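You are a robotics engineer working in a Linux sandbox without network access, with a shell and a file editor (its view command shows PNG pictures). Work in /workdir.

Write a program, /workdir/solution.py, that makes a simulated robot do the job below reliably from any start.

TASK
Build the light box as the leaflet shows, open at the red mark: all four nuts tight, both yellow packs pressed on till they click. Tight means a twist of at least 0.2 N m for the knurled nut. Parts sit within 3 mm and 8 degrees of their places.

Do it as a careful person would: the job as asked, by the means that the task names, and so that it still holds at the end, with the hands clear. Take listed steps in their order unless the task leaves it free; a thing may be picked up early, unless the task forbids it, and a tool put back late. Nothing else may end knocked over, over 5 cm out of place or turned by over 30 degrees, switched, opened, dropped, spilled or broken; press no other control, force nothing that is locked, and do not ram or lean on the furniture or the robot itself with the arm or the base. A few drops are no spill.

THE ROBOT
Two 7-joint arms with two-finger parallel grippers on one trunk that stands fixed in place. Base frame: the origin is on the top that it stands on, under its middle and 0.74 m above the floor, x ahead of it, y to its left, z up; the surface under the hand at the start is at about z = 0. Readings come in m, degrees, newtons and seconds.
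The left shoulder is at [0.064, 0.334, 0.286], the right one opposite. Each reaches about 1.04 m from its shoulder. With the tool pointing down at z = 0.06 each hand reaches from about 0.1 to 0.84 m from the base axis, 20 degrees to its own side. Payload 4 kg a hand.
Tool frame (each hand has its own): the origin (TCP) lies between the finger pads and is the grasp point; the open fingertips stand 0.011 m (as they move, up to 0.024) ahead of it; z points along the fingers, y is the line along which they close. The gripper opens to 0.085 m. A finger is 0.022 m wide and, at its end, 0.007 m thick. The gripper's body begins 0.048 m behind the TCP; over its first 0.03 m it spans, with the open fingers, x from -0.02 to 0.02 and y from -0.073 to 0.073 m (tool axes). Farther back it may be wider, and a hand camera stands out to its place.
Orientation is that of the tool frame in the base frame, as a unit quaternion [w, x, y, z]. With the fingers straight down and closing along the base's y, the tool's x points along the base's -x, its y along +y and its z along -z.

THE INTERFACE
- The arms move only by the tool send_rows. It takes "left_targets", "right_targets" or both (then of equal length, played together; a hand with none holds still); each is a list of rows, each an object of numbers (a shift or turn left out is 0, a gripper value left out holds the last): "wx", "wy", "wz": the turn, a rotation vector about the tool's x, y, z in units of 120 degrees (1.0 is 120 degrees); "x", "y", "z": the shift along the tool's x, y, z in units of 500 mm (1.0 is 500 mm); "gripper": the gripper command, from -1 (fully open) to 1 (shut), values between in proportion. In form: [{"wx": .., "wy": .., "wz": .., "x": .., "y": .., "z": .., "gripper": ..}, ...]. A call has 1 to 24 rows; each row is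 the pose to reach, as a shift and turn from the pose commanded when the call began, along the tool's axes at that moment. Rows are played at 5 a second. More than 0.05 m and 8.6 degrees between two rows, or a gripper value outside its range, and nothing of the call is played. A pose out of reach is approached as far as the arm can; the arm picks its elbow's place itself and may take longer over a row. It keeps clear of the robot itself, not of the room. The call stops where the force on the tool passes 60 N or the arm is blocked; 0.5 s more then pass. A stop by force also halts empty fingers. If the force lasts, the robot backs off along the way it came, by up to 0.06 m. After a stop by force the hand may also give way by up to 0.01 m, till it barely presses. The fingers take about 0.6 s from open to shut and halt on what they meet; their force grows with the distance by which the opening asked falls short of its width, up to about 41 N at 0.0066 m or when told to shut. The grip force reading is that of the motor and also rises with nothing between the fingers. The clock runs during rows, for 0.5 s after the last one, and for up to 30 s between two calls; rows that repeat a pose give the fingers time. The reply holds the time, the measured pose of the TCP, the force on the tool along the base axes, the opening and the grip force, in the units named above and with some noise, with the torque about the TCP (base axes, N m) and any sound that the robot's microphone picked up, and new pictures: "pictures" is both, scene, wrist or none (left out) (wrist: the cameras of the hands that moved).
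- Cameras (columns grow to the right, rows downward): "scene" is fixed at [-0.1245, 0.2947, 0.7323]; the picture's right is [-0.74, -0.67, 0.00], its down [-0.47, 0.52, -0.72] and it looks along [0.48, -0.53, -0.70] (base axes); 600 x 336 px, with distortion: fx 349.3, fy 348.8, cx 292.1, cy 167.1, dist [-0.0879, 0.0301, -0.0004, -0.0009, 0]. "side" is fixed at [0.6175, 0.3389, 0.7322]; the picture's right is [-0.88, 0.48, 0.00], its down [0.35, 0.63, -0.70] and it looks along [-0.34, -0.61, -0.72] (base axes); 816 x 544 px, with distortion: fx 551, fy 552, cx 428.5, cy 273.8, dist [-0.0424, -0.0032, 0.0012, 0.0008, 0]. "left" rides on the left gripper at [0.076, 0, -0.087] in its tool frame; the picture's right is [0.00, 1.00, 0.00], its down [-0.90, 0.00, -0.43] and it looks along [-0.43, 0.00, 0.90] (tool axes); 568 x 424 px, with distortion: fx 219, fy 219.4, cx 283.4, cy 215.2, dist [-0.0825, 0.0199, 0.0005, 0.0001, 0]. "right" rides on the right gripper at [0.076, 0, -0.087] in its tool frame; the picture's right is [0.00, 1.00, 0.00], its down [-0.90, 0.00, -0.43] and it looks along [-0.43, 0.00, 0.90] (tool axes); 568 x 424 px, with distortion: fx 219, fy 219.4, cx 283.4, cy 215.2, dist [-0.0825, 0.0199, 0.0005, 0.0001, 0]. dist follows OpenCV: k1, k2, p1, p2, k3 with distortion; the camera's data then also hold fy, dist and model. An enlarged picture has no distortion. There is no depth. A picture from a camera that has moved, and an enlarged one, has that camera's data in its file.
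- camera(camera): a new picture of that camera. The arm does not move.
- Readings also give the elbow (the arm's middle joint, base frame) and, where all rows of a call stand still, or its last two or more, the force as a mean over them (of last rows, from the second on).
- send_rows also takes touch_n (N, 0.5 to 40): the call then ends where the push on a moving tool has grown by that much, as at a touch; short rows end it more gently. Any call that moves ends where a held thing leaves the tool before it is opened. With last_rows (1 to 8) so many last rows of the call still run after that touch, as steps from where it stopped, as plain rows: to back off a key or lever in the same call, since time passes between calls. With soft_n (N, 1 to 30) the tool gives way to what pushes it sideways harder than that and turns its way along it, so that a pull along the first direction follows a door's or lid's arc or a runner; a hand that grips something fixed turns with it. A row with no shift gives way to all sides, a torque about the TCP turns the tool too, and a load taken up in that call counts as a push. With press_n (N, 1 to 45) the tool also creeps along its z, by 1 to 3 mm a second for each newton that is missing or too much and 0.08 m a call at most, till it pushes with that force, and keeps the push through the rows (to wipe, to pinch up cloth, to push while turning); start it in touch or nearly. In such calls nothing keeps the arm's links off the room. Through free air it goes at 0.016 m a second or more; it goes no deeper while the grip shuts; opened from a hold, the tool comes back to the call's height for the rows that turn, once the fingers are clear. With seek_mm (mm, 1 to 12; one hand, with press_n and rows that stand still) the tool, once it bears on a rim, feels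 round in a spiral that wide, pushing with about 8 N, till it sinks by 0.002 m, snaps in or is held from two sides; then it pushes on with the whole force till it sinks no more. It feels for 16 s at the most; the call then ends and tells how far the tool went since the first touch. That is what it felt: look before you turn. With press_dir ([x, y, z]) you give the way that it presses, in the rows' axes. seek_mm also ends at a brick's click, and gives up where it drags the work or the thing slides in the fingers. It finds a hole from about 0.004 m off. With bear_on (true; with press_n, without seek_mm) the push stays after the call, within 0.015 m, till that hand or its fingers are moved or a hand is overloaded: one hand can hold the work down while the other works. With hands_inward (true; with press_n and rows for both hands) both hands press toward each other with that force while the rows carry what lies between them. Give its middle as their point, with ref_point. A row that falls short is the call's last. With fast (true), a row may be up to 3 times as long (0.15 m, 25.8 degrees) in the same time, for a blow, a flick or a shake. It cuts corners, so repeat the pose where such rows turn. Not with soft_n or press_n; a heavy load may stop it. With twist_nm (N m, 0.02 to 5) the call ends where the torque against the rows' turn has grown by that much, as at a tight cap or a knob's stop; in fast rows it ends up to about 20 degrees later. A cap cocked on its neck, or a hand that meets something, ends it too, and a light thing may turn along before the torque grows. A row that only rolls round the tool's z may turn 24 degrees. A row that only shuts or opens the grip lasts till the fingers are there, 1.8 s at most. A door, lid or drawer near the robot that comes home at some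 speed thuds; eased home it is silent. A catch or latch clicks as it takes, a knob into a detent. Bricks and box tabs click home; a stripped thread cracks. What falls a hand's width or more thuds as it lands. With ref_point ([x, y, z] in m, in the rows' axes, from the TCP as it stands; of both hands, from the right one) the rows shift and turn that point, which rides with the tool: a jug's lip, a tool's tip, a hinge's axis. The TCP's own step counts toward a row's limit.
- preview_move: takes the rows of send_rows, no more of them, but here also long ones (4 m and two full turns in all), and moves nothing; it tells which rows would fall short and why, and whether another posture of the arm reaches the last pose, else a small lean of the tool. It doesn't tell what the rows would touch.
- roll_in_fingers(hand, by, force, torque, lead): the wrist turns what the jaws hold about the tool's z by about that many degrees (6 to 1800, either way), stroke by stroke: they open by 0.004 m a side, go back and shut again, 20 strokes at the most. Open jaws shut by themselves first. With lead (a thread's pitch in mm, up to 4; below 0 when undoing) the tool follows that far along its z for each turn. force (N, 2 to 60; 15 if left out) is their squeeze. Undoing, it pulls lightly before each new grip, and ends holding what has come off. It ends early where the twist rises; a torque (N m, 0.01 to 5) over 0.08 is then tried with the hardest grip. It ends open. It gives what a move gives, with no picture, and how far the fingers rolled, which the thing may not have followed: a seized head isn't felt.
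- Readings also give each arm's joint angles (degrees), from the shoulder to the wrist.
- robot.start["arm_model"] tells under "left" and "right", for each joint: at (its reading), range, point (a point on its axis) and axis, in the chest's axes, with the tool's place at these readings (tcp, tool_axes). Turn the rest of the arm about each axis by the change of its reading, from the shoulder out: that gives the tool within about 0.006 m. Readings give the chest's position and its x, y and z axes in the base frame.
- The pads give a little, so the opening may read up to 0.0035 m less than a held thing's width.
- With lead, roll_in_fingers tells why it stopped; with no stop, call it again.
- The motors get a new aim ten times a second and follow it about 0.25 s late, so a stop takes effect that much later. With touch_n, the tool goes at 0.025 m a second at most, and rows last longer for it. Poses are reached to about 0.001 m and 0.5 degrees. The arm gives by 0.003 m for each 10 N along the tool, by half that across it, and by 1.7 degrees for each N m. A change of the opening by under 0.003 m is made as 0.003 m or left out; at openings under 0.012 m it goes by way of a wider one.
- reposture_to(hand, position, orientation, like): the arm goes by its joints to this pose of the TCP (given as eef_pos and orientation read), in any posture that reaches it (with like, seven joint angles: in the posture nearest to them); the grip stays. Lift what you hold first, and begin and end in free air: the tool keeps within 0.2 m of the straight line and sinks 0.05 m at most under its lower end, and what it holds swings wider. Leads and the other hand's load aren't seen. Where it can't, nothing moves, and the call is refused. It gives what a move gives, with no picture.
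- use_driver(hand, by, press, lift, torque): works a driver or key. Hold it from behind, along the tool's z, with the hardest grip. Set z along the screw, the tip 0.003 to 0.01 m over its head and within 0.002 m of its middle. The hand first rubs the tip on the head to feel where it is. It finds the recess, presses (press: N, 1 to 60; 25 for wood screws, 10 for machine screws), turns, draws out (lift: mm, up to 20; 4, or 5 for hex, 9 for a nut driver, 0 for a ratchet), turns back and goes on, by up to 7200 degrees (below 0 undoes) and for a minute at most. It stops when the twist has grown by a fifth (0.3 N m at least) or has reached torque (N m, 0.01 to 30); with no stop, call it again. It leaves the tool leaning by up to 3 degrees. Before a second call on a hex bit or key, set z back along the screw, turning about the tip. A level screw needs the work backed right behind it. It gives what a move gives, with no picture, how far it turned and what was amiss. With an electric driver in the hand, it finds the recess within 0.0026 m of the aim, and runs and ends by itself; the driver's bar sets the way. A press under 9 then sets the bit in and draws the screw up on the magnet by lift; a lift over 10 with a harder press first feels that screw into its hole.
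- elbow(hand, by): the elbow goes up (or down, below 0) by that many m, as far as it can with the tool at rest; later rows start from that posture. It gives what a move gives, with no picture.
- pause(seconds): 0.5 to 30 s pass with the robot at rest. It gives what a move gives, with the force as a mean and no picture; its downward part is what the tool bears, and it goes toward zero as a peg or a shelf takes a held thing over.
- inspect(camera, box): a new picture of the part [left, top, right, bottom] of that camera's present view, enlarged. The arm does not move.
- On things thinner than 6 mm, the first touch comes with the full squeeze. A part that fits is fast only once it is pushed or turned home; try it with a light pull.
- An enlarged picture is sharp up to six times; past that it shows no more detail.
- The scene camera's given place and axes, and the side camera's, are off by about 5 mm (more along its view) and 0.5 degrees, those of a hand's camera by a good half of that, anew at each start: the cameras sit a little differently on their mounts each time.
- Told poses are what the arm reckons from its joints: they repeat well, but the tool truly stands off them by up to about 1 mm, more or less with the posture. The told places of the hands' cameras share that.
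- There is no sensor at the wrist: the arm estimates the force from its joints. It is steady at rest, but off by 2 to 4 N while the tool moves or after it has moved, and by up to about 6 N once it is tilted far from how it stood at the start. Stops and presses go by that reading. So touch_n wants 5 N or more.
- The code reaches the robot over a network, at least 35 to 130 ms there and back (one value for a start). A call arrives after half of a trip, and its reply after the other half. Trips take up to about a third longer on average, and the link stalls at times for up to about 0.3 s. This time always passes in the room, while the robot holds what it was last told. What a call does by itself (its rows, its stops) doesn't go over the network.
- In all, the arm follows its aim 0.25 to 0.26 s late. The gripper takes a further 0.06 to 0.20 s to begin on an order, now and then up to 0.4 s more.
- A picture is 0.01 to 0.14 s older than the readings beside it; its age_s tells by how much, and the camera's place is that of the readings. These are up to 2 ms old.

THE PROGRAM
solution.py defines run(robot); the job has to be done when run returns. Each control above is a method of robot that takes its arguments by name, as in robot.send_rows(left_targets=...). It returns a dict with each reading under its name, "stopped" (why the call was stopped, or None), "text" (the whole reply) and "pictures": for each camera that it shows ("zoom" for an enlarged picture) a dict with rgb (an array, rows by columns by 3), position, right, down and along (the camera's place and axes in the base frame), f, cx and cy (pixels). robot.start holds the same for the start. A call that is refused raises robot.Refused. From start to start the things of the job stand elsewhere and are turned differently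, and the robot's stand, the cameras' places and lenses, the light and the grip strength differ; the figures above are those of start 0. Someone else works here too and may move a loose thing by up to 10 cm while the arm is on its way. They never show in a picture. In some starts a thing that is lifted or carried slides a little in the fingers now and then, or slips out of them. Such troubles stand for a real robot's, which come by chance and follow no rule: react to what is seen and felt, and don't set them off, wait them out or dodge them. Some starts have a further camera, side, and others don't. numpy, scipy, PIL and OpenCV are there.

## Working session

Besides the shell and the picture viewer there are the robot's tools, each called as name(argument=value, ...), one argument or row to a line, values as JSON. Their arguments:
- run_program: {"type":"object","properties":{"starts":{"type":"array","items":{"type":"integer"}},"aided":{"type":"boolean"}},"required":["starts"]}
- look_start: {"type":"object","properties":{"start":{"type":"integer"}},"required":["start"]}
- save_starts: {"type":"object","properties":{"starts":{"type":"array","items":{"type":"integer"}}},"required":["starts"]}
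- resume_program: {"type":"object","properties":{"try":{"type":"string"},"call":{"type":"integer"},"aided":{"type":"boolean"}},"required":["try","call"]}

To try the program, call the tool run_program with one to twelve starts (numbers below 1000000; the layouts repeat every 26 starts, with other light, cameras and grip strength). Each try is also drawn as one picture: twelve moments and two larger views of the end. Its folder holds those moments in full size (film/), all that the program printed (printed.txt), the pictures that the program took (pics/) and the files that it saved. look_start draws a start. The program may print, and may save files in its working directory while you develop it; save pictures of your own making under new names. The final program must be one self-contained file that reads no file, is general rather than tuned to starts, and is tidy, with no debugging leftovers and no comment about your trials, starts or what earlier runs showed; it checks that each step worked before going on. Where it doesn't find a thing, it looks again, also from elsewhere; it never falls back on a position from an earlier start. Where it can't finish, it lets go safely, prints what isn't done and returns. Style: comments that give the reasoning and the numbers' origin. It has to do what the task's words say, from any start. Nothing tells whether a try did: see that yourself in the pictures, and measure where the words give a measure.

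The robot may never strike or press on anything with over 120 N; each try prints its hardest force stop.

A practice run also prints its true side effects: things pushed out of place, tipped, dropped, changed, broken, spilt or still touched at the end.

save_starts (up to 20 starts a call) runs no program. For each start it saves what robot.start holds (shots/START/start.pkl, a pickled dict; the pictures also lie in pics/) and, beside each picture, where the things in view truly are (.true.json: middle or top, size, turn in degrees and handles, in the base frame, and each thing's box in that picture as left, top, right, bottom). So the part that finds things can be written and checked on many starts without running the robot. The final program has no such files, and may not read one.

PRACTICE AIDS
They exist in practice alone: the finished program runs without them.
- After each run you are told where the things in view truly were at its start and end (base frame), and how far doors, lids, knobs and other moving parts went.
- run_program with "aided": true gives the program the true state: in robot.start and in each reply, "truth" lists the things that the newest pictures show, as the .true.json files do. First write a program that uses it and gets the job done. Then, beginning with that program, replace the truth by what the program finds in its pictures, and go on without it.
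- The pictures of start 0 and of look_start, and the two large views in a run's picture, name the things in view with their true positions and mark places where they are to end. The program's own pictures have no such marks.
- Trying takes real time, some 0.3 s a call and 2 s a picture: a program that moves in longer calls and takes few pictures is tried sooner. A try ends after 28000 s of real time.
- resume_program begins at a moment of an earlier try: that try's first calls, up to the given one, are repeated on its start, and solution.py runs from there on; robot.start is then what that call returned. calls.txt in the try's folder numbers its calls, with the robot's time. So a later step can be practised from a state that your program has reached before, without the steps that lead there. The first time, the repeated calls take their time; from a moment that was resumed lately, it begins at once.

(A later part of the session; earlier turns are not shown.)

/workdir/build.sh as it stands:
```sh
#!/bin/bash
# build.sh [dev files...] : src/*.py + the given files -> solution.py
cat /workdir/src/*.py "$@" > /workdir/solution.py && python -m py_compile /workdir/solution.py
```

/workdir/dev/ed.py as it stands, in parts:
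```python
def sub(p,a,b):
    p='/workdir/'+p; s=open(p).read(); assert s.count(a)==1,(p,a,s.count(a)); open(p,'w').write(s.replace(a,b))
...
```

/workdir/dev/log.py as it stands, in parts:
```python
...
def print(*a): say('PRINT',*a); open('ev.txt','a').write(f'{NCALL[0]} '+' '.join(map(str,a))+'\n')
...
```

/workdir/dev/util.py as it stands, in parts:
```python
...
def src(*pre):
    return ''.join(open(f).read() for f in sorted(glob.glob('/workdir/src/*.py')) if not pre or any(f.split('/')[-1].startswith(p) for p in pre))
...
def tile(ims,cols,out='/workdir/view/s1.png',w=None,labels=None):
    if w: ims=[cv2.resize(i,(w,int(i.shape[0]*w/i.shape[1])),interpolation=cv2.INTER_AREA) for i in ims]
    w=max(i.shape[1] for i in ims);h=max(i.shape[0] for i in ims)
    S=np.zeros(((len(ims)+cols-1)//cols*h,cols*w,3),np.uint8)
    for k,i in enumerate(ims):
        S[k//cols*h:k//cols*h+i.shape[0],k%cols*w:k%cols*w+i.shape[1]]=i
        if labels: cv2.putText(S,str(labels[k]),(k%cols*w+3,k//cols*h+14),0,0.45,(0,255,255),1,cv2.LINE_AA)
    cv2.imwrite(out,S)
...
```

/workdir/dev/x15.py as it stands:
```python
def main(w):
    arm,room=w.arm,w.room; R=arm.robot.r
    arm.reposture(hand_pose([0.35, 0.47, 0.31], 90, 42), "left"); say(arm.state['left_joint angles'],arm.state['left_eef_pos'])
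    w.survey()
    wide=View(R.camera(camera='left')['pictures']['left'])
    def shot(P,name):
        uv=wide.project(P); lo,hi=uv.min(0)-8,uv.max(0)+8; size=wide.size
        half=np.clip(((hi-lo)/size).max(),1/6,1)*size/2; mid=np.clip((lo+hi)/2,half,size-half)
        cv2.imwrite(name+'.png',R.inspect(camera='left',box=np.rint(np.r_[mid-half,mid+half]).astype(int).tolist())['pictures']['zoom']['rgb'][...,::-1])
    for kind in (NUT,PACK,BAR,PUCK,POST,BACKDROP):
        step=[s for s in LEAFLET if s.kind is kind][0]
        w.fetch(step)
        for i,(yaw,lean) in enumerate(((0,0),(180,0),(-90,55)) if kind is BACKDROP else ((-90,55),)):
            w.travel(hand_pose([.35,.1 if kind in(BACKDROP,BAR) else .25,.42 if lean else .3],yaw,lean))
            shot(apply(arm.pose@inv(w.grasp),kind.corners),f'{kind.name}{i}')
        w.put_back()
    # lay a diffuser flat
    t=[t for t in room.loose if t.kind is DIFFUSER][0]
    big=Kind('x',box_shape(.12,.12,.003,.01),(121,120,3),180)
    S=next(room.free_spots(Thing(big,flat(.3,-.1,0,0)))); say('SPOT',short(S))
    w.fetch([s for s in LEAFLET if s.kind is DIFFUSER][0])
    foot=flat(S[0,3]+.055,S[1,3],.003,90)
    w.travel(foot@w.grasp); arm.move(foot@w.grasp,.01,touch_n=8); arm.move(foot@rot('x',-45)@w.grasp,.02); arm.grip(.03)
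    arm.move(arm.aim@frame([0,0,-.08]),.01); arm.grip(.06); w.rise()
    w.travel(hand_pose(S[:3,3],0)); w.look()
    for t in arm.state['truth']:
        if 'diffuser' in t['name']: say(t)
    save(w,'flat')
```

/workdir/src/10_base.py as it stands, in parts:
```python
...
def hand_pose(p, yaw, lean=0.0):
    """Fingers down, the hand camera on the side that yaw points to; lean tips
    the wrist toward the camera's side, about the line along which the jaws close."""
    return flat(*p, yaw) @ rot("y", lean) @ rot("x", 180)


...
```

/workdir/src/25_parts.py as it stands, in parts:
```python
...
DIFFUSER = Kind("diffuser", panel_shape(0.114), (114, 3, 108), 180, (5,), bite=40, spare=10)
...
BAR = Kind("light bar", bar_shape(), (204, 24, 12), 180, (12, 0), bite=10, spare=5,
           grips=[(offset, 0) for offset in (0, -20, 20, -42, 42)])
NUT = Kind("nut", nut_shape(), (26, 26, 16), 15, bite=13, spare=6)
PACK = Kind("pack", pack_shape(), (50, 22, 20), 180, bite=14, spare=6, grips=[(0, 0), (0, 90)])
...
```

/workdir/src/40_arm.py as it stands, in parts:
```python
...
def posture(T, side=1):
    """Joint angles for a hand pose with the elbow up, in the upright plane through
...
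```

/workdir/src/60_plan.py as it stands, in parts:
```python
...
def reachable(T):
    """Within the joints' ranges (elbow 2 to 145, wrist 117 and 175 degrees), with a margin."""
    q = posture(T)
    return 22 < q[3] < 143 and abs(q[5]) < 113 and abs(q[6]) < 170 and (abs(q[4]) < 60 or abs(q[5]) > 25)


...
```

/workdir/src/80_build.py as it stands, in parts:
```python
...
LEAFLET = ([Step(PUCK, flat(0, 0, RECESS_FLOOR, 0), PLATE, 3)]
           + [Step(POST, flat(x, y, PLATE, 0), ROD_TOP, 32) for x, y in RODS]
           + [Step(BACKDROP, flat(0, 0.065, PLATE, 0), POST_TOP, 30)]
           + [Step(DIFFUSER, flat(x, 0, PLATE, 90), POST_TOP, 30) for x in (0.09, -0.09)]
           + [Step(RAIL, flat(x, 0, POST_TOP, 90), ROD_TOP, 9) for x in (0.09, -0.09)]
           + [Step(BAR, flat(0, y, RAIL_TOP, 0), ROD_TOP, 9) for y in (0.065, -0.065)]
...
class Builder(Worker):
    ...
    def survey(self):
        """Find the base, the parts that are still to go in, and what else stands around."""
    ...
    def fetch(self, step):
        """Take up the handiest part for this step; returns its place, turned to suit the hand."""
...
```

View /workdir/start0/pics/000_side.png

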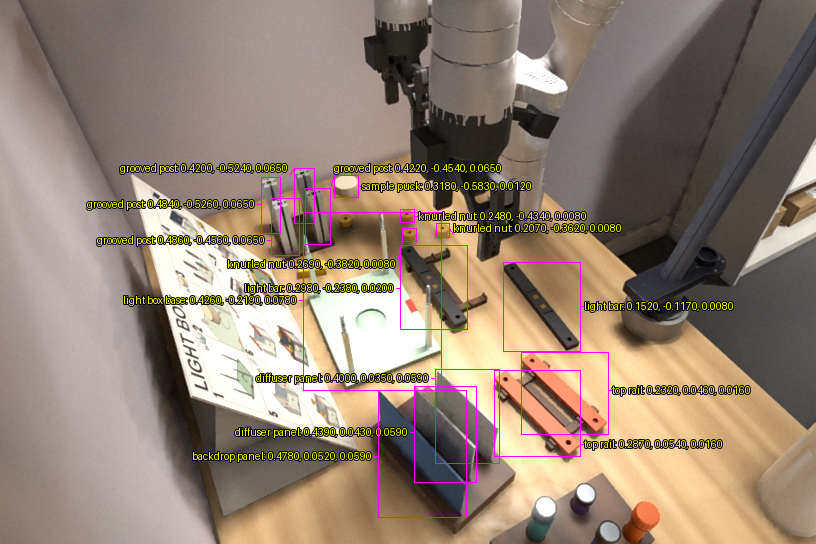

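```bash
cd /workdir && sed -n 1,16p dev/log.py; cat dev/cl.sh dev/ed.py dev/fits.py; ls runs; ls runs/026_start7 runs/025_start2; cat runs/026_start*/ev.txt | grep -v odd | cut -c1-160 | head -100
```

```text
# ---- development harness
import pickle,time,os,base64,zlib,sys,traceback
HARD={}; NFIT=[0]; NCALL=[0]; TRUTH=[None]; W=[None]; CLOCK=[0]
def say(*a): open('log.txt','a').write(' '.join(str(np.round(x,4)) if isinstance(x,(float,np.ndarray)) else str(x) for x in a)+'\n')
def mm(v): return '('+' '.join('%.1f'%x for x in np.r_[v[:3]*1e3,np.degrees(v[3:])])+')'
def short(T): return '[%.1f %.1f %.1f %.1f°]'%(*(T[:3,3]*1e3),yaw_of(T))
_print=print
def print(*a): say('PRINT',*a); open('ev.txt','a').write(f'{NCALL[0]} '+' '.join(map(str,a))+'\n')
def overlay_pic(tag,view,shape,pose,others,q):
    n=NFIT[0]; NFIT[0]+=1
    im=np.ascontiguousarray(np.clip(view.rgb[...,::-1],0,255).astype(np.uint8))
    uv,_,_=outline_in(view,shape,pose,np.eye(6)[:1],others)
    for u,v in uv: cv2.circle(im,(int(u*8),int(v*8)),7,(255,0,255),-1,cv2.LINE_AA,3)
    os.makedirs('fits',exist_ok=True); cv2.putText(im,f'{n} {tag} {q:.2f}',(4,18),0,.6,(0,255,255),2); cv2.imwrite(f'fits/{n:03d}.jpg',im,[1,80])
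    return n,len(uv)
#!/bin/bash
# cl.sh RUN FROM TO : log lines between two call numbers
awk -v a=$2 -v b=$3 '{ if ($1 ~ /^[0-9]+$/) n=$1; if (n>=a && n<=b) print }' /workdir/runs/$1/log.txt | sed -e 's/right joints allow[^|]*|//' -e 's/left_mean[^|]*| right_mean[^|]*|//' -e 's/stopped in row \([0-9]*\) (right hand): the force on the tool changed.*; the/TOUCH \1/' | cut -c1-${4:-170}
def sub(p,a,b):
    p='/workdir/'+p; s=open(p).read(); assert s.count(a)==1,(p,a,s.count(a)); open(p,'w').write(s.replace(a,b))
def between(p,a,b,new):
    p='/workdir/'+p; s=open(p).read(); assert s.count(a)==1,(p,a,s.count(a)); i=s.index(a); j=s.index(b,i) if b else len(s); open(p,'w').write(s[:i]+new+s[j:])
exec(open('/workdir/dev/util.py').read())
d=glob.glob(f'/workdir/runs/*{sys.argv[1]}*')[0] if not sys.argv[1].startswith('runs') else sys.argv[1]
ims=[cv2.imread(f'{d}/fits/{int(n):03d}.jpg') for n in sys.argv[2:]]
tile(ims,3 if len(ims)!=4 else 2,w=568 if len(ims)<=4 else 500)
002_start1
004_start1
005_start1
006_start1
007_start1
008_start1
008_start10
008_start12
008_start13
008_start2
008_start24
008_start6
008_start9
009_start9
010_start9
011_start9
012_start9
013_start9
014_start9
015_start9
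016_start9
017_start9
018_start9
019_start9
020_start9
021_start26
021_start27
021_start28
021_start29
021_start30
021_start31
021_start32
021_start33
021_start34
021_start35
021_start36
021_start37
022_start0
022_start9
023_start0
023_start10
023_start12
023_start13
023_start2
023_start3
023_start5
023_start9
024_start0
024_start12
024_start16
024_start2
024_start5
024_start7
025_start1
025_start10
025_start13
025_start2
025_start3
025_start4
025_start6
025_start9
026_start11
026_start14
026_start15
026_start17
026_start18
026_start19
026_start20
026_start21
026_start7
026_start8
027_start6
runs/025_start2:
calls.txt
ck
ev.txt
film
film.png
fits
log.txt
pics
printed.txt
solution.py
views16.pkl
views337.pkl
views471.pkl
views491.pkl
views511.pkl
views531.pkl

runs/026_start7:
calls.txt
ck
ev.txt
film
film.png
fits
log.txt
pics
printed.txt
solution.py
truth114.pkl
truth153.pkl
truth181.pkl
views114.pkl
views153.pkl
views16.pkl
views181.pkl
nut rise (305.4 -491.5 65.4) [(np.float64(0.056290955386458424), 0, [0.323, -0.545, 0.008], -94.0)]
46 nut the fingers met something at the nut
pack rise (328.9 -385.1 156.8) []
pack rise (193.8 -545.0 108.6) []
puck rise (176.2 -354.9 46.9) [(np.float64(0.006921416985535853), 0, [0.183, -0.356, 0.012], 94.0)]
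light bar box (480.0 -206.3 195.7) [(np.float64(0.006392785908983372), 0, [0.474, -0.204, 0.022], -59.0)]
rail rise (260.8 52.0 120.6) [(np.float64(0.020156613742314044), 11, [0.241, 0.048, 0.013], -53.0)]
post rise (476.2 -454.4 108.7) [(np.float64(0.06837486815401407), 94, [0.412, -0.478, 0.018], -79.0)]
post rise (417.0 -442.6 67.1) [(np.float64(0.03572636007166053), 94, [0.412, -0.478, 0.018], -79.0)]
backdrop rise (499.6 35.4 160.5) [(np.float64(0.002500785991893597), 7, [0.499, 0.033, 0.069], -88.0)]
nut box (349.8 -112.7 203.6) [(np.float64(0.2789816120438794), 0, [0.285, -0.384, 0.008], -115.0)]
nut box (366.6 -126.9 202.8) [(np.float64(0.09521987488695606), 49, [0.272, -0.116, 0.012], 107.0)]
68 pack the hand was stopped on its way up
69 pack the hand was stopped on its way up
70 puck the hand was stopped on its way up
74 light bar the light bar isn't where it was
rail rise (195.8 -3.4 84.5) [(np.float64(0.0033007565243501538), 11, [0.199, -0.004, 0.019], -89.0)]
post rise (416.4 -456.4 107.7) [(np.float64(0.07270134168771036), 90, [0.461, -0.399, 0.022], 47.0)]
post box (348.5 -127.0 195.3) [(np.float64(0.10016373146016859), 90, [0.291, -0.209, 0.012], 12.0)]
backdrop rise (447.7 32.0 189.6) [(np.float64(0.006471698196415448), 7, [0.45, 0.026, 0.069], -88.0)]
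nut rise (281.5 -298.0 96.9) [(np.float64(0.14195438177980035), 90, [0.176, -0.393, 0.013], 67.0)]
nut box (363.5 44.2 197.8) [(np.float64(0.4756530043068756), 90, [0.176, -0.393, 0.013], 67.0)]
pack rise (153.4 -345.4 102.8) []
86 pack the pack isn't where it was
puck box (413.0 -36.7 196.0) [(np.float64(0.0743069327544262), 180, [0.413, -0.111, 0.026], 95.0)]
light bar rise (214.7 -66.3 58.8) [(np.float64(0.0018511263186623563), 2, [0.214, -0.068, 0.023], -85.0)]
rail box (407.9 -157.6 196.0) [(np.float64(0.018502993511007336), 163, [0.406, -0.176, 0.009], -179.0)]
post box (343.5 58.1 195.0) [(np.float64(0.10023309497974292), 90, [0.318, 0.155, 0.012], -153.0)]
post box (343.5 60.5 195.8) [(np.float64(0.09787371889677028), 90, [0.318, 0.155, 0.012], -153.0)]
diffuser rise (397.4 242.3 54.5) [(np.float64(0.05887956910798136), 91, [0.34, 0.229, 0.026], -80.0)]
nut rise (268.5 -166.5 46.8) [(np.float64(0.003822849116437758), 0, [0.267, -0.17, 0.008], -100.0)]
nut rise (206.3 -223.0 94.3) []
pack rise (324.4 -227.7 155.7) []
pack rise (299.0 -392.7 52.1) []
puck rise (493.1 -350.3 52.0) []
light bar rise (225.9 -45.5 55.1) []
rail box (446.1 -135.1 195.8) []
post rise (489.1 -285.2 124.4) []
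post rise (419.5 -281.6 112.5) []
backdrop rise (471.2 210.6 176.0) []
nut box (365.4 92.7 199.8) [(np.float64(0.1603239253081824), 0, [0.249, 0.203, 0.008], 5.0)]
nut rise (233.7 -189.9 180.4) []
pack rise (288.3 -170.4 160.5) []
pack rise (341.0 -333.4 38.7) []
puck rise (420.9 -348.3 39.7) []
light bar rise (185.4 -21.3 75.4) []
rail rise (210.0 178.8 46.8) []
post box (363.4 67.0 195.1) []
post rise (434.2 -271.3 154.3) []
diffuser rise (367.4 232.6 124.8) []
nut rise (263.8 -215.2 53.8) []
nut box (394.9 85.1 202.3) []
56 pack the pack isn't where it was
62 pack the pack isn't where it was
puck box (405.2 -36.8 202.2) []
light bar rise (220.4 -13.0 143.2) []
rail rise (242.2 199.4 149.8) []
post rise (422.4 -259.9 140.9) []
post rise (477.3 -254.2 153.5) []
backdrop box (480.9 -43.2 194.2) []
nut box (367.8 -112.9 202.7) [(np.float64(0.22794749870766073), 0, [0.277, -0.322, 0.008], -5.0)]
nut rise (267.7 -329.5 177.9) [(np.float64(0.005918452622381255), 0, [0.27, -0.324, 0.008], 131.0)]
pack rise (290.3 -513.5 175.4) []
pack rise (328.3 -363.4 39.1) []
puck box (392.0 -176.1 196.0) [(np.float64(0.1740047322581158), 0, [0.365, -0.348, 0.012], -30.0)]
light bar rise (223.8 -181.2 53.7) [(np.float64(0.0041640551071073315), 2, [0.228, -0.181, 0.023], -93.0)]
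rail rise (245.8 85.6 76.4) [(np.float64(0.0009863710914754034), 0, [0.245, 0.085, 0.021], -58.0)]
post rise (403.6 -416.0 85.7) [(np.float64(0.09348636916844008), 90, [0.313, -0.439, 0.012], -99.0)]
post rise (472.7 -425.1 92.5) [(np.float64(0.039210850623423034), 38, [0.46, -0.388, 0.063], -126.0)]
backdrop rise (454.5 87.1 86.6) [(np.float64(0.0024076410019607582), 5, [0.456, 0.089, 0.059], -83.0)]
nut rise (346.1 -494.4 59.4) [(np.float64(0.14447791622687536), 0, [0.286, -0.363, 0.008], -74.0)]
nut box (369.5 -89.0 198.8) [(np.float64(0.036767479895786256), 90, [0.399, -0.067, 0.013], 93.0)]
pack rise (269.1 -486.5 138.9) []
79 pack the part slipped out of the jaws
puck box (425.8 -223.2 197.3) [(np.float64(0.30889077166903084), 90, [0.123, -0.284, 0.025], -172.0)]
100 light bar the light bar isn't where it was
rail rise (264.5 36.8 135.7) [(np.float64(0.003593840782330207), 11, [0.268, 0.036, 0.02], -112.0)]
post box (364.5 -98.8 194.9) [(np.float64(0.0009710950322676474), 0, [0.364, -0.098, 0.069], -86.0)]
post box (360.3 -82.1 195.7) [(np.float64(0.03540498433529136), 80, [0.379, -0.052, 0.026], -66.0)]
diffuser rise (407.4 58.3 91.3) [(np.float64(0.02504558570053401), 24, [0.432, 0.063, 0.072], -81.0)]
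nut rise (285.4 -318.0 161.7) [(np.float64(0.07819975085174816), 0, [0.216, -0.354, 0.008], -138.0)]
nut rise (159.8 -180.4 94.7) [(np.float64(0.047826992560158786), 180, [0.113, -0.19, 0.008], -3.0)]
pack box (528.7 -105.6 196.3) []
70 pack the pack isn't where it was
73 puck the puck isn't where it was
light bar rise (289.0 -125.4 115.9) [(np.float64(0.0016224943181017157), 2, [0.289, -0.127, 0.023], -80.0)]
rail rise (220.7 77.4 63.6) [(np.float64(0.03537588299182486), 166, [0.256, 0.075, 0.019], -95.0)]
post rise (483.7 -377.3 145.9) [(np.float64(0.05848013005824222), 90, [0.527, -0.338, 0.012], -2.0)]
post rise (421.2 -374.6 124.2) [(np.float64(0.049848890013244634), 83, [0.464, -0.349, 0.029], 178.0)]
backdrop rise (467.6 142.2 135.1) [(np.float64(0.07590912526739704), 90, [0.54, 0.165, 0.002], -85.0)]
nut box (371.0 53.7 201.3) [(np.float64(0.04117246316887816), 180, [0.377, 0.013, 0.022], -10.0)]
nut box (346.5 61.9 203.8) [(np.float64(0.05760529587226062), 180, [0.377, 0.013, 0.022], -10.0)]
pack rise (137.6 -287.2 56.6) []
pack box (524.2 -57.0 205.7) []
puck rise (227.1 -393.3 190.2) [(np.float64(0.015180012124727086), 90, [0.213, -0.399, 0.025], 116.0)]
light bar rise (206.4 -16.1 139.4) [(np.float64(0.008264346723782066), 0, [0.208, -0.008, 0.02], -57.0)]
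rail rise (265.7 222.8 103.9) [(np.float64(0.004452142989937707), 14, [0.27, 0.224, 0.019], -106.0)]
post rise (469.3 -299.9 100.2) [(np.float64(0.05768081774379223), 90, [0.42, -0.27, 0.022], -119.0)]
post rise (421.3 -306.0 119.5) [(np.float64(0.039045409871887364), 90, [0.421, -0.267, 0.022], -112.0)]
diffuser rise (363.8 199.8 141.1) [(np.float64(0.0028092027071693493), 5, [0.361, 0.2, 0.059], -95.0)]
```

```bash
cd /workdir && tail -20 runs/027_start6/log.txt | cut -c1-260; python - <<'P'
exec(open('dev/util.py').read()); exec(src())
for p in ([.35,.25,.42],[.35,.1,.3],[.35,.15,.25],[.4,.1,.3],[.3,.2,.3]):
    for yaw,lean in ((-90,55),(90,-55),(-90,40)):
        T=hand_pose(p,yaw,lean); print(p,yaw,lean,posture(T),reachable(T))
P
cat runs/025_start9/ev.txt runs/025_start13/ev.txt
```

```text
  File "solution.py", line 559, in call
    raise Refused(f"{control} was refused: {refusal}")
<run_path>.Refused: reposture_to was refused: it found no way there; nothing moved

END light box base (0.0 0.0 78.0) yaw 0 tilt 0 [0.0, 0.156] 
END grooved post (162.3 87.5 65.0) yaw 2 tilt 0 [0.01, 0.12] 
END grooved post (232.3 89.4 65.0) yaw 2 tilt 0 [0.01, 0.12] 
END grooved post (163.8 23.5 65.0) yaw 2 tilt 0 [0.01, 0.12] 
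END grooved post (233.8 25.4 65.0) yaw 2 tilt 0 [0.01, 0.12] 
END diffuser panel (-235.2 -34.5 59.0) yaw -5 tilt 2 [0.005, 0.113] 
END diffuser panel (-232.0 5.8 59.0) yaw -5 tilt 2 [0.005, 0.113] 
END backdrop panel (-228.8 46.2 59.0) yaw -5 tilt 2 [0.005, 0.113] 
END sample puck (336.8 29.6 12.0) yaw -121 tilt 0 [0.0, 0.024] 
END top rail (-204.6 -242.9 16.0) yaw 42 tilt 0 [0.012, 0.02] 
END light bar (-10.7 -191.2 20.0) yaw 0 tilt 0 [0.012, 0.028] 
END top rail (-241.6 -200.3 16.0) yaw 42 tilt 0 [0.012, 0.02] 
END light bar (54.7 -280.9 8.0) yaw -22 tilt 0 [0.0, 0.016] 
END knurled nut (97.3 -130.5 8.0) yaw -102 tilt 0 [0.0, 0.016] 
END knurled nut (296.5 -283.0 8.0) yaw 0 tilt 0 [0.0, 0.016] 
END knurled nut (137.0 -180.9 8.0) yaw 63 tilt 0 [0.0, 0.016] 
[0.35, 0.25, 0.42] -90 55 [  48.39   18.67    0.     87.43  -54.97   41.63 -106.16] True
[0.35, 0.25, 0.42] 90 -55 [ 48.39  18.67   0.    87.43 -54.97  41.63  73.84] True
[0.35, 0.25, 0.42] -90 40 [  52.73   23.08    0.     69.84  -27.78   56.64 -133.6 ] True
[0.35, 0.1, 0.3] -90 55 [ 31.32  15.14   0.   117.94 -79.63  45.35 -61.29] True
[0.35, 0.1, 0.3] 90 -55 [ 31.32  15.14   0.   117.94 -79.63  45.35 118.71] True
[0.35, 0.1, 0.3] -90 40 [ 38.55  13.61   0.   106.54 -47.47  43.02 -97.57] True
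[0.35, 0.15, 0.25] -90 55 [ 37.99  23.74   0.   117.09  87.47 -40.26 129.62] True
[0.35, 0.15, 0.25] 90 -55 [ 37.99  23.74   0.   117.09  87.47 -40.26 -50.38] True
[0.35, 0.15, 0.25] -90 40 [ 44.1   21.45   0.   105.87 -53.79  34.9  -93.43] True
[0.4, 0.1, 0.3] -90 55 [ 27.43  20.     0.   110.45 -75.23  48.75 -63.94] True
[0.4, 0.1, 0.3] 90 -55 [ 27.43  20.     0.   110.45 -75.23  48.75 116.06] True
[0.4, 0.1, 0.3] -90 40 [ 34.2   18.53   0.    99.54 -46.42  47.22 -96.06] True
[0.3, 0.2, 0.3] -90 55 [ 49.04  18.12   0.   113.42 -87.96  32.5  -65.95] True
[0.3, 0.2, 0.3] 90 -55 [ 49.04  18.12   0.   113.42 -87.96  32.5  114.05] True
[0.3, 0.2, 0.3] -90 40 [  54.06   18.27    0.     99.93  -41.31   34.85 -115.15] True
143 backdrop: the hand can't get at the backdrop
157 backdrop: the hand can't get at the backdrop
171 backdrop: the hand can't get at the backdrop
270 diffuser: the diffuser doesn't go into its place
   odd diffuser panel tilt 11 [0.379, 0.228, 0.068]
303 diffuser: the fingers met something at the diffuser
   odd diffuser panel tilt 11 [0.379, 0.228, 0.068]
330 diffuser: the fingers met something at the diffuser
   odd diffuser panel tilt 11 [0.379, 0.228, 0.068]
358 diffuser: the fingers met something at the diffuser
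   odd diffuser panel tilt 11 [0.378, 0.228, 0.068]
387 diffuser: the fingers met something at the diffuser
142 backdrop: the hand can't get at the backdrop
181 backdrop: the backdrop went into its grooves askew
   odd backdrop panel tilt 10 [0.501, 0.066, 0.07]
203 backdrop: no loose backdrop is in sight
   odd backdrop panel tilt 10 [0.501, 0.066, 0.07]
219 backdrop: no loose backdrop is in sight
   odd backdrop panel tilt 10 [0.501, 0.066, 0.07]
235 backdrop: no loose backdrop is in sight
```

```bash
cd /workdir && sed -i 's/w.travel(hand_pose(\[.35,.1 if kind in(BACKDROP,BAR) else .25,.42 if lean else .3\],yaw,lean))/w.travel(hand_pose([.35,.1,.3],yaw,lean))/' dev/x15.py && grep -n travel dev/x15.py && ./build.sh dev/log.py dev/x15.py && dev/cl.sh 025_start9 225 275 150 | grep -v "^[0-9]* repo"
```

```text
14:            w.travel(hand_pose([.35,.1,.3],yaw,lean))
23:    w.travel(foot@w.grasp); arm.move(foot@w.grasp,.01,touch_n=8); arm.move(foot@rot('x',-45)@w.grasp,.02); arm.grip(.03)
25:    w.travel(hand_pose(S[:3,3],0)); w.look()
226 send 4  t 452.3 p 379.1 230.5 219.3 F [0.3, 1.9, -0.1] w 26.6 0.0  
227 send 3 touch_n=12 t 454.9 p 379.3 230.5 166.4 F [0.8, 1.4, -0.1] w 26.6 0.1  
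  FIT 51 measure pic 228 q 0.93 n 122 (-0.0 -0.3 0.0 -0.2 0.0 0.0)
229 send 3 touch_n=8 t 456.9 p 379.3 230.7 141.9 F [-0.4, 1.4, -1.3] w 26.6 0.0  
230 send 12 touch_n=8 t 459.9 p 379.4 230.8 95.1 F [-0.5, 2.1, 0.3] w 26.6 0.1  
231 send 1 grip 1.00 t 461.1 p 379.3 230.8 95.1 F [0.9, 1.9, -0.7] w 3.0 36.8  
232 send 4  t 462.5 p 379.1 230.4 125.3 F [-0.1, 1.2, -3.0] w 3.0 36.5  
233 send 11  t 465.3 p 378.8 230.8 285.0 F [-0.2, 1.7, -1.6] w 3.0 36.9  
  FIT 52 gauge pic 235 q 0.48 n 130 (-2.0 -0.1 0.0 0.0 0.0 0.0)
  FIT 53 gauge pic 235 q 0.89 n 129 (5.1 -0.2 -4.2 -0.0 -2.1 0.0)
  GAUGE (5.1 -0.1 -21.0 0.0 -2.1 -0.1) TRUE-EST (-1.8 -0.2 -1.8) tilt 0
  FIT 54 sight pic 236 q 0.92 n 327 (0.1 1.2 0.0 0.0 0.0 0.2)
  FIT 55 sight pic 237 q 0.91 n 100 (0.6 -0.6 0.0 0.0 0.0 -0.0)
238 send 1  t 470.4 p 414.9 -132.8 285.1 F [1.3, 2.4, -2.1] w 3.0 36.5  
239 send 2 touch_n=12 t 472.2 p 413.8 -131.9 255.2 F [0.2, 2.4, -1.3] w 3.0 36.6  
240 send 3 touch_n=8 t 473.5 p 413.7 -132.0 239.0 F [0.6, 1.7, -1.1] w 3.0 36.2  
241 send 10 touch_n=5 t 475.8 p 414.2 -131.8 235.0 F [0.3, 1.8, 0.9] w 3.0 36.9 TOUCH 9  
242 send 2  t 476.8 p 414.0 -132.1 243.1 F [0.4, 1.1, -1.4] w 3.0 36.4  
LOWER diffuser False (-0.2 -0.1 117.8)
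243 send 5  t 478.4 p 413.2 -132.4 306.9 F [1.2, 0.7, -1.8] w 3.0 36.7  
244 send 1  t 479.2 p 414.6 -131.4 306.5 F [-0.2, 0.9, -1.2] w 3.0 37.0  
  FIT 56 gauge pic 245 q 0.78 n 123 (1.7 0.3 0.0 0.0 0.0 0.0)
  FIT 57 gauge pic 245 q 0.90 n 109 (1.1 -0.1 -6.4 0.0 0.1 0.0)
  GAUGE (8.2 0.1 -19.4 -0.0 -2.7 -0.2) TRUE-EST (-4.1 -0.4 -3.6) tilt 2
  FIT 58 sight pic 246 q 0.95 n 325 (-0.2 0.2 0.0 0.0 0.0 0.0)
  FIT 59 sight pic 247 q 0.89 n 105 (0.6 -1.0 0.0 0.0 0.0 -0.2)
248 send 1  t 480.6 p 411.6 -132.8 306.2 F [0.5, 1.3, -1.7] w 3.0 36.4  
249 send 3 touch_n=12 t 483.3 p 411.8 -131.9 254.1 F [2.2, 2.0, -1.0] w 3.0 36.8  
250 send 3 touch_n=8 t 484.6 p 412.3 -132.1 238.0 F [1.3, 2.1, -1.0] w 3.0 36.7  
251 send 10 touch_n=5 t 486.6 p 412.6 -133.0 234.7 F [1.9, 2.3, 0.2] w 3.0 36.5 TOUCH 7  
252 send 2  t 487.6 p 412.2 -132.5 242.0 F [0.8, 1.8, -0.4] w 3.0 36.4  
LOWER diffuser False (0.2 -0.3 118.1)
253 send 1 touch_n=8 t 488.4 p 412.6 -131.7 238.4 F [2.7, 1.9, -0.4] w 3.0 37.0  
254 send 10 touch_n=5 t 490.6 p 412.9 -131.1 234.4 F [2.1, 1.8, -0.1] w 3.0 36.6 TOUCH 8  
255 send 2  t 491.6 p 412.7 -131.5 242.6 F [1.2, 1.4, -1.8] w 3.0 36.9  
LOWER diffuser False (-0.6 0.7 118.7)
256 send 1 touch_n=8 t 492.4 p 411.4 -132.8 239.0 F [5.5, 2.9, -0.9] w 3.0 37.5  
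257 send 10 touch_n=5 t 494.7 p 412.1 -132.7 235.2 F [2.8, 1.6, -0.5] w 3.0 36.5 TOUCH 8  
258 send 2  t 495.6 p 411.7 -132.8 242.4 F [3.9, 1.2, -1.3] w 3.0 36.7  
LOWER diffuser False (1.0 -0.6 118.5)
259 send 1 touch_n=8 t 496.4 p 412.4 -131.1 238.9 F [5.0, 1.2, 1.2] w 3.0 36.9  
260 send 9 touch_n=5 t 498.6 p 412.1 -130.8 234.9 F [3.5, 1.2, -0.5] w 3.0 36.9 TOUCH 8  
261 send 2  t 499.6 p 411.8 -130.7 241.8 F [3.1, 2.0, -2.5] w 3.0 36.4  
LOWER diffuser False (-0.8 0.3 117.9)
262 send 1 touch_n=8 t 500.4 p 411.6 -132.6 238.3 F [3.9, 3.5, -0.5] w 3.0 36.8  
263 send 9 touch_n=5 t 502.2 p 411.4 -133.4 235.5 F [4.0, 0.7, -1.5] w 3.0 36.6 TOUCH 6  
264 send 2  t 503.2 p 410.3 -133.9 242.1 F [3.2, 0.1, -1.8] w 3.0 36.6  
LOWER diffuser False (-1.0 -0.6 118.2)
265 send 1 touch_n=8 t 504.0 p 410.2 -132.4 238.5 F [2.8, -0.2, -0.6] w 3.3 36.8  
266 send 9 touch_n=5 t 505.8 p 410.3 -132.3 235.7 F [2.6, -1.3, -1.4] w 3.3 37.0 TOUCH 6  
267 send 2  t 506.8 p 410.1 -132.4 240.7 F [3.3, -0.8, -2.9] w 3.3 36.1  
LOWER diffuser False (-1.2 -1.4 116.8)
268 send 1 touch_n=8 t 507.6 p 411.5 -131.7 236.9 F [1.0, 2.0, -2.0] w 3.0 36.9  
269 send 9 touch_n=5 t 509.3 p 411.7 -131.8 235.2 F [0.9, 1.1, 0.5] w 3.0 36.3 TOUCH 6  
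270 send 2  t 510.3 p 411.4 -132.1 242.3 F [1.9, 1.9, -0.9] w 3.0 37.0  
LOWER diffuser False (-1.2 1.2 118.4)
PRINT diffuser: the diffuser doesn't go into its place
271 send 5  t 511.9 p 411.6 -131.8 306.1 F [0.5, 2.2, -1.1] w 3.0 36.7  
273 send 9 touch_n=12 t 522.8 p 378.9 231.0 146.7 F [0.1, 1.3, -1.7] w 3.0 36.2  
274 send 24 touch_n=12 t 525.8 p 379.4 231.4 136.3 F [1.0, 1.8, 1.1] w 3.0 36.5 TOUCH 12 
275 send 1 grip 0.36 t 526.8 p 379.1 230.4 136.2 F [-0.5, 0.8, -0.9] w 26.6 0.0  
```

run_program(
  starts=[6],
  aided=true,
)

```text
start 6: the program ran to its end; ended at 100 s after 33 calls; force stops 0; side effects: none; picture: runs/028_start6/film.png
truly, at the start (base frame, m): light box base middle [0.424, -0.13, 0.078], turned -94.0 degrees; grooved post middle [0.5, -0.298, 0.065], turned -92.0 degrees; grooved post middle [0.497, -0.368, 0.065], turned -92.0 degrees; grooved post middle [0.436, -0.295, 0.065], turned -92.0 degrees; grooved post middle [0.433, -0.365, 0.065], turned -92.0 degrees; diffuser panel middle [0.406, 0.107, 0.059], turned -99.0 degrees; diffuser panel middle [0.446, 0.101, 0.059], turned -99.0 degrees; backdrop panel middle [0.486, 0.095, 0.059], turned -99.0 degrees; sample puck middle [0.43, -0.468, 0.012], turned 145.0 degrees; top rail middle [0.196, 0.091, 0.016], turned -52.0 degrees; light bar middle [0.234, -0.106, 0.02], turned -94.0 degrees; top rail middle [0.241, 0.125, 0.016], turned -52.0 degrees; light bar middle [0.14, -0.165, 0.008], turned -116.0 degrees; knurled nut middle [0.287, -0.218, 0.008], turned 164.0 degrees; knurled nut middle [0.121, -0.406, 0.008], turned -94.0 degrees; knurled nut middle [0.234, -0.254, 0.008], turned -31.0 degrees
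truly, at the end (base frame, m): light box base middle [0.424, -0.13, 0.078], turned -94.0 degrees; grooved post middle [0.5, -0.298, 0.065], turned -92.0 degrees; grooved post middle [0.497, -0.368, 0.065], turned -92.0 degrees; grooved post middle [0.436, -0.295, 0.065], turned -92.0 degrees; grooved post middle [0.433, -0.365, 0.065], turned -92.0 degrees; diffuser panel middle [0.406, 0.107, 0.059], turned -99.0 degrees; diffuser panel middle [0.446, 0.101, 0.059], turned -99.0 degrees; backdrop panel middle [0.486, 0.095, 0.059], turned -99.0 degrees; sample puck middle [0.43, -0.468, 0.012], turned 145.0 degrees; top rail middle [0.196, 0.091, 0.016], turned -52.0 degrees; light bar middle [0.234, -0.106, 0.02], turned -94.0 degrees; top rail middle [0.241, 0.125, 0.016], turned -52.0 degrees; light bar middle [0.14, -0.165, 0.008], turned -116.0 degrees; knurled nut middle [0.287, -0.218, 0.008], turned 164.0 degrees; knurled nut middle [0.121, -0.406, 0.008], turned -94.0 degrees; knurled nut middle [0.234, -0.254, 0.008], turned -31.0 degrees
CRASH 7, in reach_for
    self.measure(thing, near + views * (kind in PANELS), 3 * MM, 1)
    ~~~~~~~~~~~~^^^^^^^^^^^^^^^^^^^^^^^^^^^^^^^^^^^^^^^^^^^^^^^^^^^
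  File "solution.py", line 1044, in measure
    raise Trouble(f"the {kind.name} isn't where it was")
<run_path>.Trouble: the nut isn't where it was

left 18 calls 30 t 99.6 events 0
```

```bash
cd /workdir && dev/cl.sh 028_start6 22 40 200 | head -30; ls runs/028_start6/fits; python dev/fits.py runs/028_start6 $(ls runs/028_start6/fits | tail -2 | sed 's/.jpg//')
```

```text
23 repo 0  t 60.0 p 426.3 -133.8 218.7 F [0.4, -1.0, 1.1] w 85.2 0.1  
  FIT 3 calibrate pic 24 q 0.98 n 117 (-8.7 -4.3 -5.8 0.0 0.0 0.0)
SURVEY base [423.2 -130.7 0.0 -94.3°] wall -0.546 mount (-5.6 3.1 -4.4 -0.2 0.0 0.1) post[499.9 -297.7 10.0 87.7°] post[497.4 -367.7 10.0 87.3°] post[433.4 -365.4 10.0 86.9°] post[435.9 -295.5 10.0 87
TAKE nut [279.3 -351.6 0.0 0.0°] lean 6 at (1.7 0.0 27.8) turn 0 0
25 send 1 grip 0.11 t 84.9 p 426.4 -133.9 218.7 F [0.4, -0.9, 0.9] w 37.6 0.1  
26 repo 0  t 92.2 p 281.5 -351.7 220.1 F [1.1, -0.4, 1.2] w 37.6 0.0  
  FIT 4 measure pic 27 q 0.95 n 113 (-0.9 -0.4 0.0 0.0 0.0 0.0)
28 send 1  t 93.1 p 280.1 -352.4 219.9 F [0.9, -0.5, 0.8] w 37.6 0.0  
29 send 8 touch_n=12 t 99.6 p 279.2 -352.0 70.6 F [0.9, -1.1, 1.1] w 37.6 0.1  
  FIT 5 measure pic 30 q 0.04 n 113 (2.9 -1.9 0.0 0.0 0.0 0.0)
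Traceback (most recent call last):
  File "solution.py", line 1522, in run
    try: (main if 'main' in globals() else Builder.work)(w)
         ~~~~~~~~~~~~~~~~~~~~~~~~~~~~~~~~~~~~~~~~~~~~~~~^^^
  File "solution.py", line 1538, in main
    w.fetch(step)
    ~~~~~~~^^^^^^
  File "solution.py", line 1225, in fetch
    self.take(thing, grip)
    ~~~~~~~~~^^^^^^^^^^^^^
  File "solution.py", line 1490, in new
    r=old(s,*a,**k)
  File "solution.py", line 1074, in take
    self.reach_for(thing, grip)
    ~~~~~~~~~~~~~~^^^^^^^^^^^^^
  File "solution.py", line 1067, in reach_for
    self.measure(thing, near + views * (kind in PANELS), 3 * MM, 1)
    ~~~~~~~~~~~~^^^^^^^^^^^^^^^^^^^^^^^^^^^^^^^^^^^^^^^^^^^^^^^^^^^
  File "solution.py", line 1044, in measure
    raise Trouble(f"the {kind.name} isn't where it was")
000.jpg
001.jpg
002.jpg
003.jpg
004.jpg
005.jpg
```

View /workdir/view/s1.png

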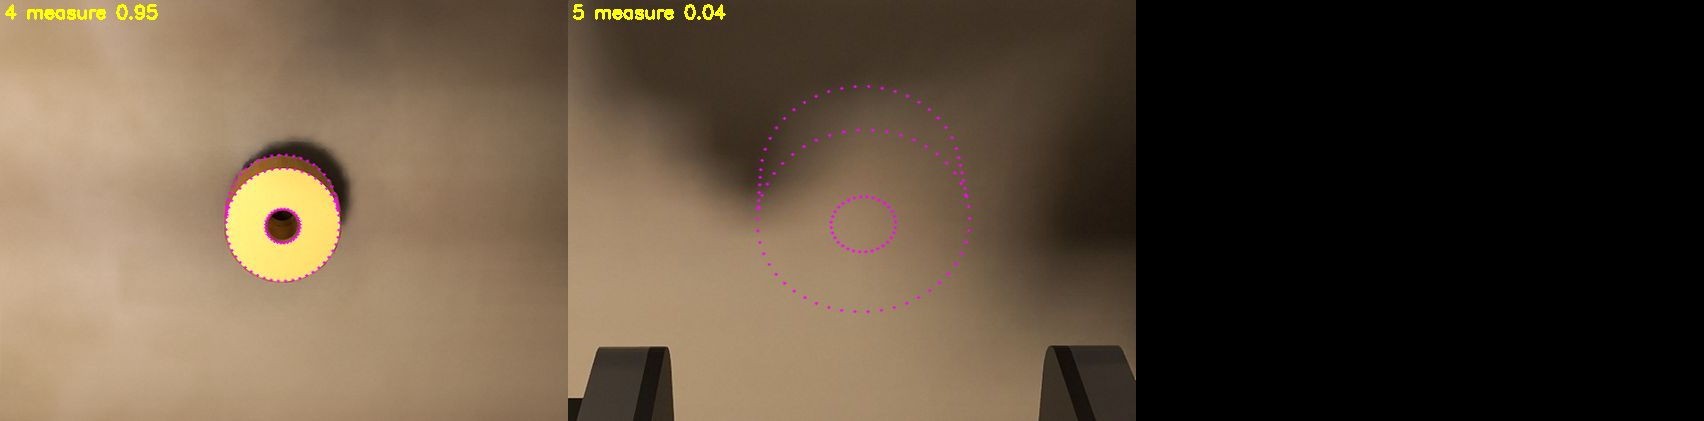

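```bash
cd /workdir && python - <<'P'
exec(open('dev/ed.py').read())
sub('dev/x15.py',"        w.fetch(step)\n        for i,","        get(step)\n        for i,")
sub('dev/x15.py',"    for kind in (NUT,PACK,BAR","""    def get(step):
        for k in range(3):
            try: return w.fetch(step)
            except Trouble as e: print(e); w.survey()
    for kind in (NUT,PACK,BAR""")
sub('dev/x15.py',"w.fetch([s for s in LEAFLET if s.kind is DIFFUSER][0])","get([s for s in LEAFLET if s.kind is DIFFUSER][0])")
P
./build.sh dev/log.py dev/x15.py
```

```text
(no output)
```

run_program(
  starts=[6],
  aided=true,
)

```text
start 6: the program ran to its end; ended at 372 s after 135 calls; force stops 0; side effects: box back is still touched; picture: runs/029_start6/film.png
truly, at the start (base frame, m): light box base middle [0.424, -0.13, 0.078], turned -94.0 degrees; grooved post middle [0.5, -0.298, 0.065], turned -92.0 degrees; grooved post middle [0.497, -0.368, 0.065], turned -92.0 degrees; grooved post middle [0.436, -0.295, 0.065], turned -92.0 degrees; grooved post middle [0.433, -0.365, 0.065], turned -92.0 degrees; diffuser panel middle [0.406, 0.107, 0.059], turned -99.0 degrees; diffuser panel middle [0.446, 0.101, 0.059], turned -99.0 degrees; backdrop panel middle [0.486, 0.095, 0.059], turned -99.0 degrees; sample puck middle [0.43, -0.468, 0.012], turned 145.0 degrees; top rail middle [0.196, 0.091, 0.016], turned -52.0 degrees; light bar middle [0.234, -0.106, 0.02], turned -94.0 degrees; top rail middle [0.241, 0.125, 0.016], turned -52.0 degrees; light bar middle [0.14, -0.165, 0.008], turned -116.0 degrees; knurled nut middle [0.287, -0.218, 0.008], turned 164.0 degrees; knurled nut middle [0.121, -0.406, 0.008], turned -94.0 degrees; knurled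 nut middle [0.234, -0.254, 0.008], turned -31.0 degrees
truly, at the end (base frame, m): light box base middle [0.424, -0.13, 0.078], turned -94.0 degrees; grooved post middle [0.5, -0.298, 0.065], turned -92.0 degrees; grooved post middle [0.498, -0.367, 0.065], turned -92.0 degrees; grooved post middle [0.436, -0.295, 0.065], turned -92.0 degrees; grooved post middle [0.433, -0.365, 0.065], turned -92.0 degrees; diffuser panel middle [0.406, 0.107, 0.059], turned -99.0 degrees; diffuser panel middle [0.446, 0.101, 0.059], turned -99.0 degrees; backdrop panel middle [0.37, 0.1, 0.262], turned 0.0 degrees; sample puck middle [0.431, -0.469, 0.012], turned 145.0 degrees; top rail middle [0.196, 0.091, 0.016], turned -52.0 degrees; light bar middle [0.235, -0.106, 0.02], turned -94.0 degrees; top rail middle [0.241, 0.125, 0.016], turned -52.0 degrees; light bar middle [0.14, -0.165, 0.008], turned -116.0 degrees; knurled nut middle [0.287, -0.218, 0.008], turned 164.0 degrees; knurled nut middle [0.121, -0.406, 0.008], turned -94.0 degrees; knurled nut middle [0.234, -0.254, 0.008], turned -31.0 degrees
CRASH else -1).tolist())
                     ^^^^^^^^^^^^^^^^^^^^^^^^^^^^^^^^^^^^^^^^^^^^^^^^^^^^^^^^^^^^^^^^^^^^^^^^^^^^^^^^^
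  File "solution.py", line 559, in call
    raise Refused(f"{control} was refused: {refusal}")
<run_path>.Refused: reposture_to was refused: it found no way there; nothing moved

left 18 calls 125 t 371.3 events 0
```

```bash
cd /workdir && ls runs/029_start6/*.png; dev/cl.sh 029_start6 118 126 200 | head -20; python - <<'P'
exec(open('dev/util.py').read())
fs=[f for f in sorted(glob.glob('runs/029_start6/*.png')) if 'film' not in f]
tile([cv2.imread(f) for f in fs],3,labels=[f.split('/')[-1] for f in fs])
P
```

```text
runs/029_start6/backdrop0.png
runs/029_start6/backdrop1.png
runs/029_start6/film.png
runs/029_start6/light bar0.png
runs/029_start6/nut0.png
runs/029_start6/pack0.png
runs/029_start6/post0.png
runs/029_start6/puck0.png
118 send 3 touch_n=8 t 347.8 p 490.9 114.1 141.8 F [0.3, -0.9, 1.4] w 23.2 0.1  
119 send 12 touch_n=8 t 350.9 p 490.9 114.3 97.0 F [0.1, -0.9, 1.0] w 23.2 0.1  
120 send 1 grip 1.00 t 352.0 p 490.9 114.4 97.0 F [0.0, -1.0, 0.9] w 2.9 43.5  
121 send 4  t 353.4 p 490.7 113.9 126.7 F [-0.2, -2.0, 0.2] w 2.9 43.0  
122 send 11  t 356.1 p 490.5 114.1 287.3 F [0.9, -0.4, -0.8] w 2.9 43.4  
123 repo 0  t 361.5 p 350.4 99.4 300.0 F [0.5, -1.4, 0.0] w 2.9 44.2  
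124 repo 0  t 371.3 p 349.9 99.9 299.9 F [0.3, -1.0, 1.1] w 2.9 43.9  
125 reposture_to REFUSED it found no way there; nothing moved
Traceback (most recent call last):
  File "solution.py", line 557, in call
    reply = getattr(self.robot, control)(**arguments)
  File "solution.py", line 1439, in call
    try: t=getattr(s.r,c)(**k)
           ~~~~~~~~~~~~~~^^^^^
Refused: it found no way there; nothing moved
```

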